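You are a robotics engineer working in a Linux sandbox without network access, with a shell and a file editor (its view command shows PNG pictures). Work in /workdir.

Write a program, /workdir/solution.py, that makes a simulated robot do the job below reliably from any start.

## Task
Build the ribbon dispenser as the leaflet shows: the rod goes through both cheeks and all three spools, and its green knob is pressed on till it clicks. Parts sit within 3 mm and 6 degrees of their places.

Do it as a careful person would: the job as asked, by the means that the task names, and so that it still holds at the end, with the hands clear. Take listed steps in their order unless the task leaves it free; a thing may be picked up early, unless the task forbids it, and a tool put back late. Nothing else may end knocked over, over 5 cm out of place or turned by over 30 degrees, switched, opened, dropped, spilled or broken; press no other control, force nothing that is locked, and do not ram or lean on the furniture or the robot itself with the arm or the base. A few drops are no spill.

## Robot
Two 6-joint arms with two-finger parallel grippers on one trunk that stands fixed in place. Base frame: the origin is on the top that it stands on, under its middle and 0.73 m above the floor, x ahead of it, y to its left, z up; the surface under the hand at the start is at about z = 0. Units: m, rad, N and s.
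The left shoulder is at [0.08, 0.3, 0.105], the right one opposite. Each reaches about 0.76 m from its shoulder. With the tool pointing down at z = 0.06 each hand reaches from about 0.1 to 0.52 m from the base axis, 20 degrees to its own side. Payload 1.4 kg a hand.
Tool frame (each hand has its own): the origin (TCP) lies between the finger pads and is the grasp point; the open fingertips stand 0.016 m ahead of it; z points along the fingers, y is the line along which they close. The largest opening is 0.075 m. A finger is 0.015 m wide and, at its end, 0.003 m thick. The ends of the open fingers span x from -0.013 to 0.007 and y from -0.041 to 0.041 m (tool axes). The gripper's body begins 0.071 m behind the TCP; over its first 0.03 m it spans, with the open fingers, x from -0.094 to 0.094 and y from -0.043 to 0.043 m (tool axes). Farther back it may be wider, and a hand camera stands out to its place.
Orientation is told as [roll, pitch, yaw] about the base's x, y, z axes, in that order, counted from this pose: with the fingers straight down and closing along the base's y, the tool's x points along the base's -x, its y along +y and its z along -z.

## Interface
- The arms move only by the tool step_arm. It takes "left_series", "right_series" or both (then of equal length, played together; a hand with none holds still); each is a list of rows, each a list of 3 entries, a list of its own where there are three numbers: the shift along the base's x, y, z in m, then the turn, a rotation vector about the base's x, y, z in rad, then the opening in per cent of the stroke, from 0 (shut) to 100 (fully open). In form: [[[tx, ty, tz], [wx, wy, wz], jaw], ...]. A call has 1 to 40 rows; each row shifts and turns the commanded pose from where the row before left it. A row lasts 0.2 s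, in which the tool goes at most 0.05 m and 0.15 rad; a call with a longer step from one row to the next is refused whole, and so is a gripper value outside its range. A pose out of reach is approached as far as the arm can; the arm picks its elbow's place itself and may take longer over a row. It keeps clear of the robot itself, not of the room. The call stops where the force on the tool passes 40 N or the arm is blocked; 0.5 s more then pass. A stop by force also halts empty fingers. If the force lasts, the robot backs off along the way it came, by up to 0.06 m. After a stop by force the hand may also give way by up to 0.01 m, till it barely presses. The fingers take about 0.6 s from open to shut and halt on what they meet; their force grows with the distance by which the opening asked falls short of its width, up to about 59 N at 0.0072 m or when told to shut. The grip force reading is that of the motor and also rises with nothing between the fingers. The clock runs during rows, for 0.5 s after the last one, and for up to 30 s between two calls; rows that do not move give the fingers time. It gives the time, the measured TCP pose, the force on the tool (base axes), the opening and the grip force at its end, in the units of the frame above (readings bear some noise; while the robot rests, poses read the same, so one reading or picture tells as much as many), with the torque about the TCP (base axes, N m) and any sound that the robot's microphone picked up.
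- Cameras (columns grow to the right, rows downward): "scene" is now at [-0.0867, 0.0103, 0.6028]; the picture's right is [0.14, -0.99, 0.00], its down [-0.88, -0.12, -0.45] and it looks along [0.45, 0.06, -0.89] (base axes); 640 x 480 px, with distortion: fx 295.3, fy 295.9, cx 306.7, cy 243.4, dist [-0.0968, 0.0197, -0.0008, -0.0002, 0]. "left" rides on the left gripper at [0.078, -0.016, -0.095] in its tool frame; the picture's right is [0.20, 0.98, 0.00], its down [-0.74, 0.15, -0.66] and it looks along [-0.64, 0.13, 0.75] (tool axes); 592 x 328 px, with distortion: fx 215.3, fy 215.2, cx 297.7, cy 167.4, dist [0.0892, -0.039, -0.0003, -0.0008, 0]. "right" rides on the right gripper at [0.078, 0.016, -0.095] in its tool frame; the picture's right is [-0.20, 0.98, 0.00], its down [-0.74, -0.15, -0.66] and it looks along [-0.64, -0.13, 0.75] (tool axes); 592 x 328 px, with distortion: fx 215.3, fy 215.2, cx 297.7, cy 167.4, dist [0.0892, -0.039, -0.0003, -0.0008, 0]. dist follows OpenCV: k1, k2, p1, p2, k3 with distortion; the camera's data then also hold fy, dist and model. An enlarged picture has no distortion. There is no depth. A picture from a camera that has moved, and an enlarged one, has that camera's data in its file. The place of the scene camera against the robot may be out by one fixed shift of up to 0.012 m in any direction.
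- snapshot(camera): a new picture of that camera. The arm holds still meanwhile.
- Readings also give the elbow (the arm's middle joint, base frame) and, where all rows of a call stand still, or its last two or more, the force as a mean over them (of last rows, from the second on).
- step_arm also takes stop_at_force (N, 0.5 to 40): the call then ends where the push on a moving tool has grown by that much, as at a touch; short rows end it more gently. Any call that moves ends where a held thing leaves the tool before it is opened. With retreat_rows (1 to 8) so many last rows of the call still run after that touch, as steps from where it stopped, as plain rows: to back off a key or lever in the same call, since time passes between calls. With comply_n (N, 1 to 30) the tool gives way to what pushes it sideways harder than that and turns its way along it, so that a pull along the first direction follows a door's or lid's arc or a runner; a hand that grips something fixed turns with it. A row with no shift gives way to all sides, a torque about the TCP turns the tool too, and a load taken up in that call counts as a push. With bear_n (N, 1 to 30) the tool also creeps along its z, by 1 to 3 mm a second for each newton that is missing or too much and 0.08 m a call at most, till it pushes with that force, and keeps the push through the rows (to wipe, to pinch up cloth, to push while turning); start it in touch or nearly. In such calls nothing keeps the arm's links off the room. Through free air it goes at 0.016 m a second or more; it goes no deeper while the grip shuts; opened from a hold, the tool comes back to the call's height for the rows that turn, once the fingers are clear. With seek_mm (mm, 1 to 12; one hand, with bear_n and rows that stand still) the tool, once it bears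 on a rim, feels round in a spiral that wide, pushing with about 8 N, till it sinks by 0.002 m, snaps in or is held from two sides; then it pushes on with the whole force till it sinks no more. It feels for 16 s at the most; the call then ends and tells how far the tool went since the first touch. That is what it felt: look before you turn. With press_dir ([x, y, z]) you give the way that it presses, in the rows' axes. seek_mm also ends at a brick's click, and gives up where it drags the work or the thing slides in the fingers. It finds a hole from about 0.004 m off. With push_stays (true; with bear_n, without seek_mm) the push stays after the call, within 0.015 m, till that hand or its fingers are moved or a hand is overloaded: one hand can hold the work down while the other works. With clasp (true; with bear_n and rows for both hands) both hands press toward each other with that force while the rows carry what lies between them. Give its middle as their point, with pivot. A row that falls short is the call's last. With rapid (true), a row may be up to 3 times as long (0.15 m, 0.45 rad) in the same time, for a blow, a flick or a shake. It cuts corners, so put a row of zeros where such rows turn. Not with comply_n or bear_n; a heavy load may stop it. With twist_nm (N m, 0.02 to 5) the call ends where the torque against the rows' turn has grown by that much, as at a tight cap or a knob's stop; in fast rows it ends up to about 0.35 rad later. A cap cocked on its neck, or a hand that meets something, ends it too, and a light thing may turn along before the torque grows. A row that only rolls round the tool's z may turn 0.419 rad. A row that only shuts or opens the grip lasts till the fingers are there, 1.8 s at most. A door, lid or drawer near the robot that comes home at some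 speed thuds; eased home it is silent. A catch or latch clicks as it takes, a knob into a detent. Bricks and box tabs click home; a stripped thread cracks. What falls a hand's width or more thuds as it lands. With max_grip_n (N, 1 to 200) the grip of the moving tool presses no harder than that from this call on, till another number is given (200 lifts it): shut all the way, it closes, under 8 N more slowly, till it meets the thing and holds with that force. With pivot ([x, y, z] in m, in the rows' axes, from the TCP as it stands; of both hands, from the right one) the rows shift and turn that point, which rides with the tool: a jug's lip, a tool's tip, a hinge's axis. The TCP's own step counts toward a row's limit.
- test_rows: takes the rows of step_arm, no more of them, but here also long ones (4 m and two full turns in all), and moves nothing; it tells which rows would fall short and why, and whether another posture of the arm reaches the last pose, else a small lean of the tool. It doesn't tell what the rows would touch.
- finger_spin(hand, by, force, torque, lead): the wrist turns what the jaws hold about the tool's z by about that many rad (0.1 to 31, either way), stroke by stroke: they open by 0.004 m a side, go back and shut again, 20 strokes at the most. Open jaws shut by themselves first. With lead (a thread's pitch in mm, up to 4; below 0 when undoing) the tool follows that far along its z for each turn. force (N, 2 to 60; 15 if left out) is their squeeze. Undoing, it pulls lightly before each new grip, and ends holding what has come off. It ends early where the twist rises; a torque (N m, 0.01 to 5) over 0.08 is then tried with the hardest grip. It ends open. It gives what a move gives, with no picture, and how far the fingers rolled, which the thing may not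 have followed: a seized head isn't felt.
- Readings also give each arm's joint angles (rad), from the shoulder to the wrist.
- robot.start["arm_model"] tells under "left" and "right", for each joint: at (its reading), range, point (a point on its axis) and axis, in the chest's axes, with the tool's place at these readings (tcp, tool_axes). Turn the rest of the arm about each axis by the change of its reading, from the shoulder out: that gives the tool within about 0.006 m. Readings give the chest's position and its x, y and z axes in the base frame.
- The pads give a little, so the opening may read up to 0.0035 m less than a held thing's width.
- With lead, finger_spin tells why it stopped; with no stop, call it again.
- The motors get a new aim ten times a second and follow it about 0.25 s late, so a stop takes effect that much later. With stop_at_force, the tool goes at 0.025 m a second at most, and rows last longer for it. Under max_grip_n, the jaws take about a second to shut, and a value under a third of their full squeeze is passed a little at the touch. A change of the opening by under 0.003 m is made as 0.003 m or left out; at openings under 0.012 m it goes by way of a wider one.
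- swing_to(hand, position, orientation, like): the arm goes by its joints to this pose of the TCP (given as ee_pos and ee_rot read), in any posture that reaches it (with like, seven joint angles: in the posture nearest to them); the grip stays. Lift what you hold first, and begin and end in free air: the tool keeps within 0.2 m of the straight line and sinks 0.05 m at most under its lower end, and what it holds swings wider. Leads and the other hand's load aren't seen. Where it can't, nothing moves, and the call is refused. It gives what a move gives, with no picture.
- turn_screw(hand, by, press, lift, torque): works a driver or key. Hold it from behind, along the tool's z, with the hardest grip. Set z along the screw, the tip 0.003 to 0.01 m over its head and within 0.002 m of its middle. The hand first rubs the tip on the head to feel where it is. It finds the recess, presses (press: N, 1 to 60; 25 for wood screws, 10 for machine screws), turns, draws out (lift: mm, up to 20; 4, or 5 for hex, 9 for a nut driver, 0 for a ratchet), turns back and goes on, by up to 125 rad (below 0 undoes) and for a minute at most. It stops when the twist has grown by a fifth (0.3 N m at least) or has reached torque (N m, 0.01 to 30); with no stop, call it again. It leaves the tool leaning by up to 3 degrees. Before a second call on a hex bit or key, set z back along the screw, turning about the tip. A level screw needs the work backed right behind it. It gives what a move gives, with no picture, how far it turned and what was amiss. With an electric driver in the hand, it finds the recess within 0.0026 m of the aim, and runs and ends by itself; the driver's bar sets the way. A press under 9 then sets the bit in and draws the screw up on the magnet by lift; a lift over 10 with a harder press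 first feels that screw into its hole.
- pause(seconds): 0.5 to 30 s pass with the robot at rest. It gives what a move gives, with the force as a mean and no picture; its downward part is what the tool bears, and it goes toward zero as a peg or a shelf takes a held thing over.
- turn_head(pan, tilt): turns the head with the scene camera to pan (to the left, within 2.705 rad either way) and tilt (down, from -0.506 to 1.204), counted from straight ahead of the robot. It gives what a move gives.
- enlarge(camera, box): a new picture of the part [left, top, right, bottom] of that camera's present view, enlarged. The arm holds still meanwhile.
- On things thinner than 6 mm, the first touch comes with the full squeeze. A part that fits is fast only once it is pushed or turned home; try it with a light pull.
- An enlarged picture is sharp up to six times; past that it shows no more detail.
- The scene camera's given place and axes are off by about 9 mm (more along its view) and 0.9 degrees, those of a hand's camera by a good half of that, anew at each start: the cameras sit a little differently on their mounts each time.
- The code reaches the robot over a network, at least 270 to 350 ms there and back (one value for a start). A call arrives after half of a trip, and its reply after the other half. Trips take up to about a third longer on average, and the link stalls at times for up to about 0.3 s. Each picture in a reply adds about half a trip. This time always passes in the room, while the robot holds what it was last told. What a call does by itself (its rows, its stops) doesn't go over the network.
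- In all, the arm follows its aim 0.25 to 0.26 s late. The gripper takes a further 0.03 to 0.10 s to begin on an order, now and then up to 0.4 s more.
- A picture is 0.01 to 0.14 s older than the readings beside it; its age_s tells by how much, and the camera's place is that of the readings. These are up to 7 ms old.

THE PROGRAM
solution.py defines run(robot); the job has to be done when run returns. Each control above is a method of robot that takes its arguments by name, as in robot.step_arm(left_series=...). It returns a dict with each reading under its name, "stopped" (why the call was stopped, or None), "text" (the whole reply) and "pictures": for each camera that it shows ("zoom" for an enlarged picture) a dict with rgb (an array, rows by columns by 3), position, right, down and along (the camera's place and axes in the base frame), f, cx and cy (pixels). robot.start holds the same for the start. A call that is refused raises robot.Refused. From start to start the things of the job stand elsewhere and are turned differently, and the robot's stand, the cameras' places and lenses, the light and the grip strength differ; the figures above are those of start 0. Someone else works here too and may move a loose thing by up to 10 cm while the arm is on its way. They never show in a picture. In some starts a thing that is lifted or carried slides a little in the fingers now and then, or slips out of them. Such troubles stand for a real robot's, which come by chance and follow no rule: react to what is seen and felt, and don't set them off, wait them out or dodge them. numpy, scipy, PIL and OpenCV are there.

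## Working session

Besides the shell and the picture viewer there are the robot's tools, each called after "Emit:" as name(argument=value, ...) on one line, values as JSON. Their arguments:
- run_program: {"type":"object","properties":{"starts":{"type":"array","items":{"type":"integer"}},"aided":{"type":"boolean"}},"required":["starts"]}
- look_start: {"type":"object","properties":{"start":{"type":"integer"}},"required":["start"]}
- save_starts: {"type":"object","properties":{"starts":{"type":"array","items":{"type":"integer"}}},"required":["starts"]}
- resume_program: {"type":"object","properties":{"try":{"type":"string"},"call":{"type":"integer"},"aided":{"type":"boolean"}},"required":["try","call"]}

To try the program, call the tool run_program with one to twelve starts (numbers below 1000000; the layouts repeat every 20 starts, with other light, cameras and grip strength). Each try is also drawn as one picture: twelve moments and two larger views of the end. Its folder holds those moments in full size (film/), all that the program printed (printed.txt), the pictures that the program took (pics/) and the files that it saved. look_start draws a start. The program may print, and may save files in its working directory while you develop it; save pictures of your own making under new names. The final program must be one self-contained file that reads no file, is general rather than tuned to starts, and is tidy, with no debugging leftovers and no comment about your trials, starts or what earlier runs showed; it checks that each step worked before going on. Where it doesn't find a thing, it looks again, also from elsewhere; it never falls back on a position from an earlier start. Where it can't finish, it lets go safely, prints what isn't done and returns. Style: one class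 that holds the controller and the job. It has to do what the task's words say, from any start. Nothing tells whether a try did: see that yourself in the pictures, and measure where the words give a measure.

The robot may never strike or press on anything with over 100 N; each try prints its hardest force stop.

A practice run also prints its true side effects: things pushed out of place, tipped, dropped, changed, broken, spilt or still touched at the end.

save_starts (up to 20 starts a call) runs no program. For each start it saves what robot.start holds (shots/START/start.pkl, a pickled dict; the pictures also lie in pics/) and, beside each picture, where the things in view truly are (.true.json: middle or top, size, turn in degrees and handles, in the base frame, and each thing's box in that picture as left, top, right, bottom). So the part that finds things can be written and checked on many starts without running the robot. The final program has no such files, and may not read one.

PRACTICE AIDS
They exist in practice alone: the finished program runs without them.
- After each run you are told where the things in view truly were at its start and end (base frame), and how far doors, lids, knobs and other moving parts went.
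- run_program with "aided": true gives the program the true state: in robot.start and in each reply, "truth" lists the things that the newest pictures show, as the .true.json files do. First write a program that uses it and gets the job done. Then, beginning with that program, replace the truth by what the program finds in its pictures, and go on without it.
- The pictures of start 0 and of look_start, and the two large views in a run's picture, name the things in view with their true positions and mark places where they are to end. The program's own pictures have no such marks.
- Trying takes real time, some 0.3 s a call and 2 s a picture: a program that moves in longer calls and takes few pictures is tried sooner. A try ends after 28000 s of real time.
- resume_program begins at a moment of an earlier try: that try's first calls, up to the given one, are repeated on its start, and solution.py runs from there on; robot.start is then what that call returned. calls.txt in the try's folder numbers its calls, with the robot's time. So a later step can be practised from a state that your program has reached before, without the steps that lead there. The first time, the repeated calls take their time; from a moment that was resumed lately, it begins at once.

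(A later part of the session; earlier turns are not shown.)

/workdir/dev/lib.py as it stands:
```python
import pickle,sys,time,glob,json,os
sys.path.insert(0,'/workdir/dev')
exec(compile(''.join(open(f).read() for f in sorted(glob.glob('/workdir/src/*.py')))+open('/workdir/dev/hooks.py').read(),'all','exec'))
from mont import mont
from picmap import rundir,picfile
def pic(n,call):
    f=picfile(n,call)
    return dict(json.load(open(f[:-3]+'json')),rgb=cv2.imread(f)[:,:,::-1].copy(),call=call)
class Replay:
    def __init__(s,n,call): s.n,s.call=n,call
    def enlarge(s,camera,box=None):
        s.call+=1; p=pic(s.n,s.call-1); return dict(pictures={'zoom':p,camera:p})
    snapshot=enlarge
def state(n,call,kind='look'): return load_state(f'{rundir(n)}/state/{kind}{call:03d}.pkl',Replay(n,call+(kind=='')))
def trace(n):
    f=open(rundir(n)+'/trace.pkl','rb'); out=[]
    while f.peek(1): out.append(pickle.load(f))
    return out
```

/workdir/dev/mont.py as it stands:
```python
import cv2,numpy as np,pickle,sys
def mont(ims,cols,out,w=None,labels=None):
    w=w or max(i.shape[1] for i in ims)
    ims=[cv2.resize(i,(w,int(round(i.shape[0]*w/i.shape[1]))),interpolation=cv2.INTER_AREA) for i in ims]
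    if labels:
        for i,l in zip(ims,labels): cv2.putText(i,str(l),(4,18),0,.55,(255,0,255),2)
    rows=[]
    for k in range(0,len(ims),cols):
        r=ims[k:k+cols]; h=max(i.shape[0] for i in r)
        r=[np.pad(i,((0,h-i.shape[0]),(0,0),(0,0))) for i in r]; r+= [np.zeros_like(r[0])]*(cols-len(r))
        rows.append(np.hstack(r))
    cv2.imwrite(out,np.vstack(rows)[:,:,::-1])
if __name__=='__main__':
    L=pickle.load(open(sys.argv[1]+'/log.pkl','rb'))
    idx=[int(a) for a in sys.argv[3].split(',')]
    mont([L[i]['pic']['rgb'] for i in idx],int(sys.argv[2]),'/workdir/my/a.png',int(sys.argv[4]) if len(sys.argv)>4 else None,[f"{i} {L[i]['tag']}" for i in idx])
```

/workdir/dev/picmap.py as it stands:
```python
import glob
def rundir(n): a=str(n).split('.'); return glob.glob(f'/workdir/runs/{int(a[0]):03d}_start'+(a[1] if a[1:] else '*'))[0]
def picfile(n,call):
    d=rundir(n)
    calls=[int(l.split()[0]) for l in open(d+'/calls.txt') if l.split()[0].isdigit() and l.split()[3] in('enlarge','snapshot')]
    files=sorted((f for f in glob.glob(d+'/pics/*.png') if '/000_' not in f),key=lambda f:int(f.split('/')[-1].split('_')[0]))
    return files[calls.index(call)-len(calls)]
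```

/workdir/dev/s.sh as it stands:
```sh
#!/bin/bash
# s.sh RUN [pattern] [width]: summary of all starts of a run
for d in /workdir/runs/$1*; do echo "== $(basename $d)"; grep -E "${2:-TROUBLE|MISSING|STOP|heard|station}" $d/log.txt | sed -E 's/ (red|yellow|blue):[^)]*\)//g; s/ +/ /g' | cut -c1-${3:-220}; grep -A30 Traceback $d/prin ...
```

Emit:
run_program(starts=[52,53,54,55,56,57,58,59], aided=true)

```text
start 52: the program ran to its end; ended at 248 s after 129 calls; force stops 0; side effects: none; picture: runs/028_start52/film.png
truly, at the start (base frame, m): dispenser base middle [0.254, 0.055, 0.018], turned 64.0 degrees; red ribbon spool middle [0.395, 0.176, 0.036], turned 86.0 degrees; yellow ribbon spool middle [0.404, 0.291, 0.036], turned 86.0 degrees; blue ribbon spool middle [0.4, 0.236, 0.036], turned 86.0 degrees; dispenser cheek middle [0.261, 0.217, 0.037], turned 26.0 degrees; dispenser cheek middle [0.308, 0.239, 0.037], turned 26.0 degrees; dispenser rod middle [0.318, -0.201, 0.023], turned -97.0 degrees; end knob middle [0.284, -0.12, 0.022], turned 86.0 degrees; spool rest middle [0.399, 0.232, 0.009], turned -94.0 degrees; letter l type block middle [0.386, 0.414, 0.012], turned -84.0 degrees; slotted rack middle [0.285, 0.228, 0.008], turned -64.0 degrees; lock wedge middle [0.296, 0.424, 0.011], turned -86.0 degrees; rod rest middle [0.294, -0.193, 0.012], turned -101.0 degrees; letter a type block middle [0.373, 0.486, 0.012], turned -80.0 degrees; letter t type block middle [0.293, 0.495, 0.012], turned -105.0 degrees; dispenser leaflet middle [0.588, 0.099, 0.133], turned -99.0 degrees
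truly, at the end (base frame, m): dispenser base middle [0.219, 0.021, 0.018], turned -89.0 degrees; red ribbon spool middle [0.394, 0.158, 0.036], turned 176.0 degrees; yellow ribbon spool middle [0.391, 0.28, 0.028], turned 37.0 degrees; blue ribbon spool middle [0.363, 0.227, 0.022], turned -87.0 degrees; dispenser cheek middle [0.147, 0.309, 0.004], turned 117.0 degrees; dispenser cheek middle [0.202, 0.354, 0.004], turned 125.0 degrees; dispenser rod middle [0.12, -0.081, 0.009], turned -94.0 degrees; end knob middle [0.256, -0.09, 0.012], turned 164.0 degrees; lock wedge middle [0.296, 0.424, 0.011], turned -86.0 degrees; letter t type block middle [0.293, 0.495, 0.012], turned -105.0 degrees; letter l type block middle [0.386, 0.414, 0.012], turned -84.0 degrees; letter a type block middle [0.373, 0.486, 0.012], turned -80.0 degrees; slotted rack middle [0.285, 0.228, 0.008], turned -64.0 degrees; rod rest middle [0.295, -0.194, 0.012], turned -101.0 degrees; spool rest middle [0.399, 0.231, 0.009], turned -94.0 degrees; letter u type block middle [0.433, 0.58, 0.012], turned -166.0 degrees

start 53: the program ran to its end; ended at 267 s after 129 calls; force stops 0; side effects: none; picture: runs/028_start53/film.png
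truly, at the start (base frame, m): dispenser base middle [0.158, 0.051, 0.018], turned 136.0 degrees; red ribbon spool middle [0.421, -0.032, 0.036], turned 78.0 degrees; yellow ribbon spool middle [0.444, 0.082, 0.036], turned 78.0 degrees; blue ribbon spool middle [0.433, 0.027, 0.036], turned 78.0 degrees; dispenser cheek middle [0.28, 0.103, 0.037], turned 5.0 degrees; dispenser cheek middle [0.331, 0.108, 0.037], turned 5.0 degrees; dispenser rod middle [0.394, -0.374, 0.023], turned -103.0 degrees; end knob middle [0.368, -0.29, 0.022], turned 80.0 degrees; letter l type block middle [0.364, 0.257, 0.012], turned -75.0 degrees; letter a type block middle [0.34, 0.326, 0.012], turned -71.0 degrees; rod rest middle [0.371, -0.364, 0.012], turned -106.0 degrees; lock wedge middle [0.275, 0.252, 0.011], turned -77.0 degrees; letter u type block middle [0.385, 0.428, 0.012], turned -157.0 degrees; letter t type block middle [0.261, 0.321, 0.012], turned -96.0 degrees; slotted rack middle [0.305, 0.106, 0.008], turned -85.0 degrees; letter h type block middle [0.384, 0.518, 0.012], turned -93.0 degrees
truly, at the end (base frame, m): dispenser base middle [0.2, 0.024, 0.018], turned -90.0 degrees; red ribbon spool middle [0.267, 0.004, 0.027], turned 179.0 degrees; yellow ribbon spool middle [0.315, 0.05, 0.021], turned -96.0 degrees; blue ribbon spool middle [0.338, -0.021, 0.009], turned -6.0 degrees; dispenser cheek middle [0.239, 0.087, 0.025], turned 0.0 degrees; dispenser cheek middle [0.313, 0.122, 0.019], turned -38.0 degrees; dispenser rod middle [0.365, -0.345, 0.014], turned 161.0 degrees; end knob middle [0.372, -0.218, 0.012], turned 169.0 degrees; letter t type block middle [0.261, 0.321, 0.012], turned -96.0 degrees; letter a type block middle [0.34,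 0.326, 0.012], turned -71.0 degrees; rod rest middle [0.372, -0.364, 0.012], turned -106.0 degrees; letter u type block middle [0.385, 0.428, 0.012], turned -157.0 degrees; lock wedge middle [0.275, 0.252, 0.011], turned -77.0 degrees; letter h type block middle [0.384, 0.518, 0.012], turned -93.0 degrees; letter l type block middle [0.364, 0.257, 0.012], turned -75.0 degrees; slotted rack middle [0.305, 0.106, 0.008], turned -85.0 degrees

start 54: the program ran to its end; ended at 275 s after 139 calls; force stops 0; side effects: none; picture: runs/028_start54/film.png
truly, at the start (base frame, m): dispenser base middle [0.133, -0.03, 0.018], turned 105.0 degrees; red ribbon spool middle [0.331, 0.109, 0.036], turned 82.0 degrees; yellow ribbon spool middle [0.346, 0.224, 0.036], turned 82.0 degrees; blue ribbon spool middle [0.339, 0.169, 0.036], turned 82.0 degrees; dispenser cheek middle [0.133, 0.202, 0.037], turned -29.0 degrees; dispenser cheek middle [0.179, 0.177, 0.037], turned -29.0 degrees; dispenser rod middle [0.284, -0.299, 0.023], turned -73.0 degrees; end knob middle [0.219, -0.239, 0.022], turned 110.0 degrees; letter l type block middle [0.295, 0.326, 0.012], turned -75.0 degrees; spool rest middle [0.338, 0.165, 0.009], turned -98.0 degrees; rod rest middle [0.259, -0.302, 0.012], turned -76.0 degrees; letter a type block middle [0.271, 0.395, 0.012], turned -71.0 degrees; lock wedge middle [0.205, 0.321, 0.011], turned -77.0 degrees; letter u type block middle [0.316, 0.497, 0.012], turned -157.0 degrees; dispenser leaflet middle [0.546, -0.081, 0.133], turned -91.0 degrees; slotted rack middle [0.156, 0.189, 0.008], turned -119.0 degrees
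truly, at the end (base frame, m): dispenser base middle [0.221, 0.018, 0.018], turned -90.0 degrees; red ribbon spool middle [0.33, 0.098, 0.036], turned 173.0 degrees; yellow ribbon spool middle [0.346, 0.222, 0.036], turned -7.0 degrees; blue ribbon spool middle [0.338, 0.166, 0.036], turned -7.0 degrees; dispenser cheek middle [0.133, 0.202, 0.037], turned -29.0 degrees; dispenser cheek middle [0.182, 0.159, 0.019], turned -74.0 degrees; dispenser rod middle [0.28, -0.276, 0.023], turned 14.0 degrees; end knob middle [0.19, -0.109, 0.011], turned 41.0 degrees; letter t type block middle [0.191, 0.39, 0.012], turned -96.0 degrees; letter a type block middle [0.271, 0.395, 0.012], turned -71.0 degrees; lock wedge middle [0.205, 0.321, 0.011], turned -77.0 degrees; letter l type block middle [0.295, 0.326, 0.012], turned -75.0 degrees; rod rest middle [0.26, -0.302, 0.012], turned -76.0 degrees; letter u type block middle [0.316, 0.497, 0.012], turned -157.0 degrees; letter h type block middle [0.316, 0.587, 0.012], turned -93.0 degrees; slotted rack middle [0.156, 0.189, 0.008], turned -119.0 degrees

start 55: the program ran to its end; ended at 250 s after 124 calls; force stops 0; side effects: none; picture: runs/028_start55/film.png
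truly, at the start (base frame, m): dispenser base middle [0.216, -0.05, 0.018], turned -116.0 degrees; red ribbon spool middle [0.398, 0.049, 0.036], turned 85.0 degrees; yellow ribbon spool middle [0.409, 0.164, 0.036], turned 85.0 degrees; blue ribbon spool middle [0.404, 0.109, 0.036], turned 85.0 degrees; dispenser cheek middle [0.136, 0.191, 0.037], turned -25.0 degrees; dispenser cheek middle [0.183, 0.169, 0.037], turned -25.0 degrees; dispenser rod middle [0.394, -0.136, 0.023], turned -96.0 degrees; end knob middle [0.359, -0.056, 0.022], turned 87.0 degrees; letter l type block middle [0.324, 0.352, 0.012], turned -82.0 degrees; letter a type block middle [0.309, 0.423, 0.012], turned -78.0 degrees; lock wedge middle [0.234, 0.358, 0.011], turned -84.0 degrees; rod rest middle [0.37, -0.129, 0.012], turned -100.0 degrees; spool rest middle [0.403, 0.105, 0.009], turned -95.0 degrees; letter u type block middle [0.365, 0.519, 0.012], turned -164.0 degrees; dispenser leaflet middle [0.55, -0.064, 0.133], turned -94.0 degrees; slotted rack middle [0.16, 0.18, 0.008], turned -115.0 degrees
truly, at the end (base frame, m): dispenser base middle [0.217, 0.017, 0.018], turned -90.0 degrees; red ribbon spool middle [0.285, 0.046, 0.027], turned 180.0 degrees; yellow ribbon spool middle [0.409, 0.161, 0.036], turned -5.0 degrees; blue ribbon spool middle [0.404, 0.092, 0.037], turned 151.0 degrees; dispenser cheek middle [0.136, 0.191, 0.037], turned -25.0 degrees; dispenser cheek middle [0.242, 0.261, 0.025], turned -19.0 degrees; dispenser rod middle [0.376, -0.124, 0.014], turned -11.0 degrees; end knob middle [0.279, 0.019, 0.012], turned 90.0 degrees; letter t type block middle [0.229, 0.428, 0.012], turned -103.0 degrees; lock wedge middle [0.234, 0.358, 0.011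], turned -84.0 degrees; letter a type block middle [0.309, 0.423, 0.012], turned -78.0 degrees; letter l type block middle [0.324, 0.352, 0.012], turned -82.0 degrees; letter u type block middle [0.365, 0.519, 0.012], turned -164.0 degrees; slotted rack middle [0.159, 0.181, 0.008], turned -115.0 degrees; letter h type block middle [0.376, 0.609, 0.012], turned -100.0 degrees; rod rest middle [0.371, -0.129, 0.012], turned -100.0 degrees

start 56: the program ran to its end; ended at 294 s after 144 calls; force stops 0; side effects: none; picture: runs/028_start56/film.png
truly, at the start (base frame, m): dispenser base middle [0.251, 0.034, 0.018], turned 92.0 degrees; red ribbon spool middle [0.425, 0.065, 0.036], turned 103.0 degrees; yellow ribbon spool middle [0.398, 0.178, 0.036], turned 103.0 degrees; blue ribbon spool middle [0.411, 0.124, 0.036], turned 103.0 degrees; dispenser cheek middle [0.238, 0.193, 0.037], turned 18.0 degrees; dispenser cheek middle [0.287, 0.209, 0.037], turned 18.0 degrees; dispenser rod middle [0.446, -0.113, 0.023], turned -80.0 degrees; end knob middle [0.389, -0.046, 0.022], turned 103.0 degrees; letter l type block middle [0.359, 0.367, 0.012], turned -75.0 degrees; lock wedge middle [0.269, 0.363, 0.011], turned -77.0 degrees; letter a type block middle [0.335, 0.436, 0.012], turned -71.0 degrees; slotted rack middle [0.263, 0.201, 0.008], turned -72.0 degrees; spool rest middle [0.412, 0.12, 0.009], turned -77.0 degrees; letter t type block middle [0.255, 0.432, 0.012], turned -96.0 degrees; rod rest middle [0.421, -0.113, 0.012], turned -83.0 degrees; letter u type block middle [0.381, 0.538, 0.012], turned -157.0 degrees
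truly, at the end (base frame, m): dispenser base middle [0.22, 0.018, 0.018], turned -91.0 degrees; red ribbon spool middle [0.426, 0.061, 0.036], turned -167.0 degrees; yellow ribbon spool middle [0.332, 0.111, 0.027], turned 20.0 degrees; blue ribbon spool middle [0.412, 0.121, 0.036], turned 13.0 degrees; dispenser cheek middle [0.265, 0.195, 0.019], turned 81.0 degrees; dispenser cheek middle [0.295, 0.121, 0.025], turned 15.0 degrees; dispenser rod middle [0.415, -0.112, 0.014], turned -178.0 degrees; end knob middle [0.445, -0.019, 0.017], turned 114.0 degrees; letter t type block middle [0.255, 0.432, 0.012], turned -96.0 degrees; lock wedge middle [0.269, 0.363, 0.011], turned -77.0 degrees; letter a type block middle [0.335, 0.436, 0.012], turned -71.0 degrees; letter l type block middle [0.359, 0.367, 0.012], turned -75.0 degrees; letter u type block middle [0.381, 0.538, 0.012], turned -157.0 degrees; slotted rack middle [0.264, 0.202, 0.008], turned -72.0 degrees; letter h type block middle [0.381, 0.628, 0.012], turned -93.0 degrees; spool rest middle [0.412, 0.12, 0.009], turned -77.0 degrees

start 57: the program ran to its end; ended at 244 s after 129 calls; force stops 0; side effects: none; picture: runs/028_start57/film.png
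truly, at the start (base frame, m): dispenser base middle [0.194, -0.047, 0.018], turned 149.0 degrees; red ribbon spool middle [0.41, 0.089, 0.036], turned 84.0 degrees; yellow ribbon spool middle [0.423, 0.204, 0.036], turned 84.0 degrees; blue ribbon spool middle [0.417, 0.149, 0.036], turned 84.0 degrees; dispenser cheek middle [0.172, 0.18, 0.037], turned 23.0 degrees; dispenser cheek middle [0.22, 0.2, 0.037], turned 23.0 degrees; dispenser rod middle [0.324, -0.315, 0.023], turned -77.0 degrees; end knob middle [0.264, -0.251, 0.022], turned 106.0 degrees; letter l type block middle [0.386, 0.299, 0.012], turned -82.0 degrees; letter a type block middle [0.371, 0.371, 0.012], turned -78.0 degrees; lock wedge middle [0.297, 0.305, 0.011], turned -84.0 degrees; rod rest middle [0.299, -0.316, 0.012], turned -81.0 degrees; letter t type block middle [0.291, 0.376, 0.012], turned -103.0 degrees; spool rest middle [0.416, 0.145, 0.009], turned -96.0 degrees; letter u type block middle [0.427, 0.467, 0.012], turned -164.0 degrees; dispenser leaflet middle [0.585, -0.135, 0.133], turned -98.0 degrees
truly, at the end (base frame, m): dispenser base middle [0.224, 0.021, 0.018], turned -90.0 degrees; red ribbon spool middle [0.291, 0.09, 0.027], turned -180.0 degrees; yellow ribbon spool middle [0.34, 0.133, 0.027], turned -10.0 degrees; blue ribbon spool middle [0.413, 0.121, 0.036], turned 171.0 degrees; dispenser cheek middle [0.172, 0.18, 0.037], turned 23.0 degrees; dispenser cheek middle [0.292, 0.146, 0.004], turned -54.0 degrees; dispenser rod middle [0.319, -0.284, 0.023], turned 9.0 degrees; end knob middle [0.274, -0.199, 0.012], turned -1.0 degrees; letter t type block middle [0.291, 0.376, 0.012], turned -103.0 degrees; lock wedge middle [0.297, 0.305, 0.011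], turned -84.0 degrees; rod rest middle [0.299, -0.317, 0.012], turned -81.0 degrees; letter a type block middle [0.371, 0.371, 0.012], turned -78.0 degrees; letter l type block middle [0.386, 0.299, 0.012], turned -82.0 degrees; letter u type block middle [0.427, 0.467, 0.012], turned -164.0 degrees; slotted rack middle [0.196, 0.19, 0.008], turned -67.0 degrees; letter h type block middle [0.438, 0.557, 0.012], turned -100.0 degrees

start 58: the program ran to its end; ended at 226 s after 124 calls; force stops 0; side effects: none; picture: runs/028_start58/film.png
truly, at the start (base frame, m): dispenser base middle [0.266, 0.023, 0.018], turned -3.0 degrees; red ribbon spool middle [0.349, 0.167, 0.036], turned 78.0 degrees; yellow ribbon spool middle [0.373, 0.281, 0.036], turned 78.0 degrees; blue ribbon spool middle [0.362, 0.226, 0.036], turned 78.0 degrees; dispenser cheek middle [0.179, 0.238, 0.037], turned -33.0 degrees; dispenser cheek middle [0.223, 0.21, 0.037], turned -33.0 degrees; dispenser rod middle [0.26, -0.179, 0.023], turned -68.0 degrees; end knob middle [0.191, -0.125, 0.022], turned 115.0 degrees; spool rest middle [0.361, 0.222, 0.009], turned -102.0 degrees; letter l type block middle [0.309, 0.39, 0.012], turned -84.0 degrees; rod rest middle [0.236, -0.184, 0.012], turned -72.0 degrees; letter a type block middle [0.296, 0.462, 0.012], turned -80.0 degrees; slotted rack middle [0.201, 0.224, 0.008], turned -123.0 degrees; dispenser leaflet middle [0.491, -0.1, 0.133], turned -95.0 degrees; letter u type block middle [0.356, 0.556, 0.012], turned -166.0 degrees; letter h type block middle [0.37, 0.645, 0.012], turned -102.0 degrees
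truly, at the end (base frame, m): dispenser base middle [0.223, 0.031, 0.018], turned -90.0 degrees; red ribbon spool middle [0.348, 0.163, 0.036], turned 166.0 degrees; yellow ribbon spool middle [0.357, 0.204, 0.036], turned 164.0 degrees; blue ribbon spool middle [0.362, 0.226, 0.036], turned 168.0 degrees; dispenser cheek middle [0.172, 0.248, 0.019], turned 140.0 degrees; dispenser cheek middle [0.229, 0.17, 0.032], turned -34.0 degrees; dispenser rod middle [0.227, -0.16, 0.014], turned -166.0 degrees; end knob middle [0.224, -0.066, 0.011], turned 19.0 degrees; lock wedge middle [0.22, 0.399, 0.011], turned -86.0 degrees; letter t type block middle [0.217, 0.47, 0.012], turned -105.0 degrees; letter a type block middle [0.296, 0.462, 0.012], turned -80.0 degrees; letter l type block middle [0.309, 0.39, 0.012], turned -84.0 degrees; slotted rack middle [0.2, 0.225, 0.008], turned -124.0 degrees; letter u type block middle [0.356, 0.556, 0.012], turned -166.0 degrees; rod rest middle [0.237, -0.184, 0.012], turned -72.0 degrees; spool rest middle [0.361, 0.222, 0.009], turned -102.0 degrees

start 59: the program ran to its end; ended at 268 s after 139 calls; force stops 0; side effects: none; picture: runs/028_start59/film.png
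truly, at the start (base frame, m): dispenser base middle [0.235, -0.037, 0.018], turned 85.0 degrees; red ribbon spool middle [0.387, 0.098, 0.036], turned 76.0 degrees; yellow ribbon spool middle [0.415, 0.21, 0.036], turned 76.0 degrees; blue ribbon spool middle [0.401, 0.156, 0.036], turned 76.0 degrees; dispenser cheek middle [0.245, 0.217, 0.037], turned 9.0 degrees; dispenser cheek middle [0.296, 0.225, 0.037], turned 9.0 degrees; dispenser rod middle [0.412, -0.199, 0.023], turned -94.0 degrees; end knob middle [0.374, -0.12, 0.022], turned 89.0 degrees; letter l type block middle [0.368, 0.325, 0.012], turned -80.0 degrees; letter a type block middle [0.351, 0.395, 0.012], turned -76.0 degrees; rod rest middle [0.388, -0.193, 0.012], turned -98.0 degrees; lock wedge middle [0.278, 0.328, 0.011], turned -82.0 degrees; spool rest middle [0.4, 0.152, 0.009], turned -104.0 degrees; slotted rack middle [0.271, 0.221, 0.008], turned -81.0 degrees; letter t type block middle [0.271, 0.399, 0.012], turned -101.0 degrees; letter u type block middle [0.405, 0.493, 0.012], turned -162.0 degrees
truly, at the end (base frame, m): dispenser base middle [0.221, 0.02, 0.018], turned -90.0 degrees; red ribbon spool middle [0.384, 0.085, 0.036], turned 166.0 degrees; yellow ribbon spool middle [0.413, 0.198, 0.036], turned 166.0 degrees; blue ribbon spool middle [0.403, 0.157, 0.036], turned -7.0 degrees; dispenser cheek middle [0.297, 0.132, 0.01], turned 9.0 degrees; dispenser cheek middle [0.332, 0.134, 0.004], turned -17.0 degrees; dispenser rod middle [0.393, -0.171, 0.014], turned -7.0 degrees; end knob middle [0.331, -0.121, 0.011], turned -133.0 degrees; letter t type block middle [0.271, 0.399, 0.012], turned -101.0 degrees; lock wedge middle [0.278, 0.328, 0.011], turned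 -82.0 degrees; letter a type block middle [0.351, 0.395, 0.012], turned -76.0 degrees; letter l type block middle [0.368, 0.325, 0.012], turned -80.0 degrees; letter u type block middle [0.405, 0.493, 0.012], turned -162.0 degrees; slotted rack middle [0.272, 0.221, 0.008], turned -82.0 degrees; letter h type block middle [0.414, 0.583, 0.012], turned -98.0 degrees; rod rest middle [0.388, -0.193, 0.012], turned -98.0 degrees
```

```bash
cd /workdir; dev/s.sh 028 "TROUBLE|STOP s" 150 | grep -v "has left the hand"; grep TRUE runs/028_start53/log.txt | head -3; cd dev; python3 - <<'E'
from lib import *
ims=[];lab=[]
for s in range(52,60):
    n=f'28.{s}'
    c=[int(l[1:].split()[0]) for l in open(rundir(n)+'/log.txt') if 'CHECKPOINT lost' in l][-1]
    im=pic(n,c+1)['rgb']; ims.append(cv2.resize(im[170:420,110:540],None,fx=1.5,fy=1.5,interpolation=cv2.INTER_CUBIC)); lab.append(n)
mont(ims,3,'/workdir/my/a.png',640,lab)
E
```

```text
== 028_start52
== 028_start53
== 028_start54
[47 98] TROUBLE the left hand did not get to its place
== 028_start55
[32 61] TROUBLE the left hand did not get to its place
== 028_start56
== 028_start57
== 028_start58
[120 221] TROUBLE the left hand did not get to its place
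== 028_start59
[135 263] TROUBLE the left hand did not get to its place
[40 79] TRUE cheek 1 {'name': 'dispenser cheek', 'centre': [0.279, 0.103, 0.037], 'size': [0.008, 0.06, 0.064], 'yaw': 5.0, 'tilt': 0, 'foot_top_z': [0.005, 0.069], 'call': 40}
[41 79] TRUE cheek 1 {'name': 'dispenser cheek', 'centre': [0.313, 0.122, 0.019], 'size': [0.008, 0.06, 0.064], 'yaw': 139.0, 'tilt': 90, 'foot_top_z': [0.015, 0.023], 'call': 40}
[55 113] TRUE red {'name': 'red ribbon spool', 'centre': [0.267, 0.004, 0.027], 'size': [0.054, 0.054, 0.03], 'yaw': 179.0, 'tilt': 90, 'foot_top_z': [-0.005, 0.059], 'call': 55}
```

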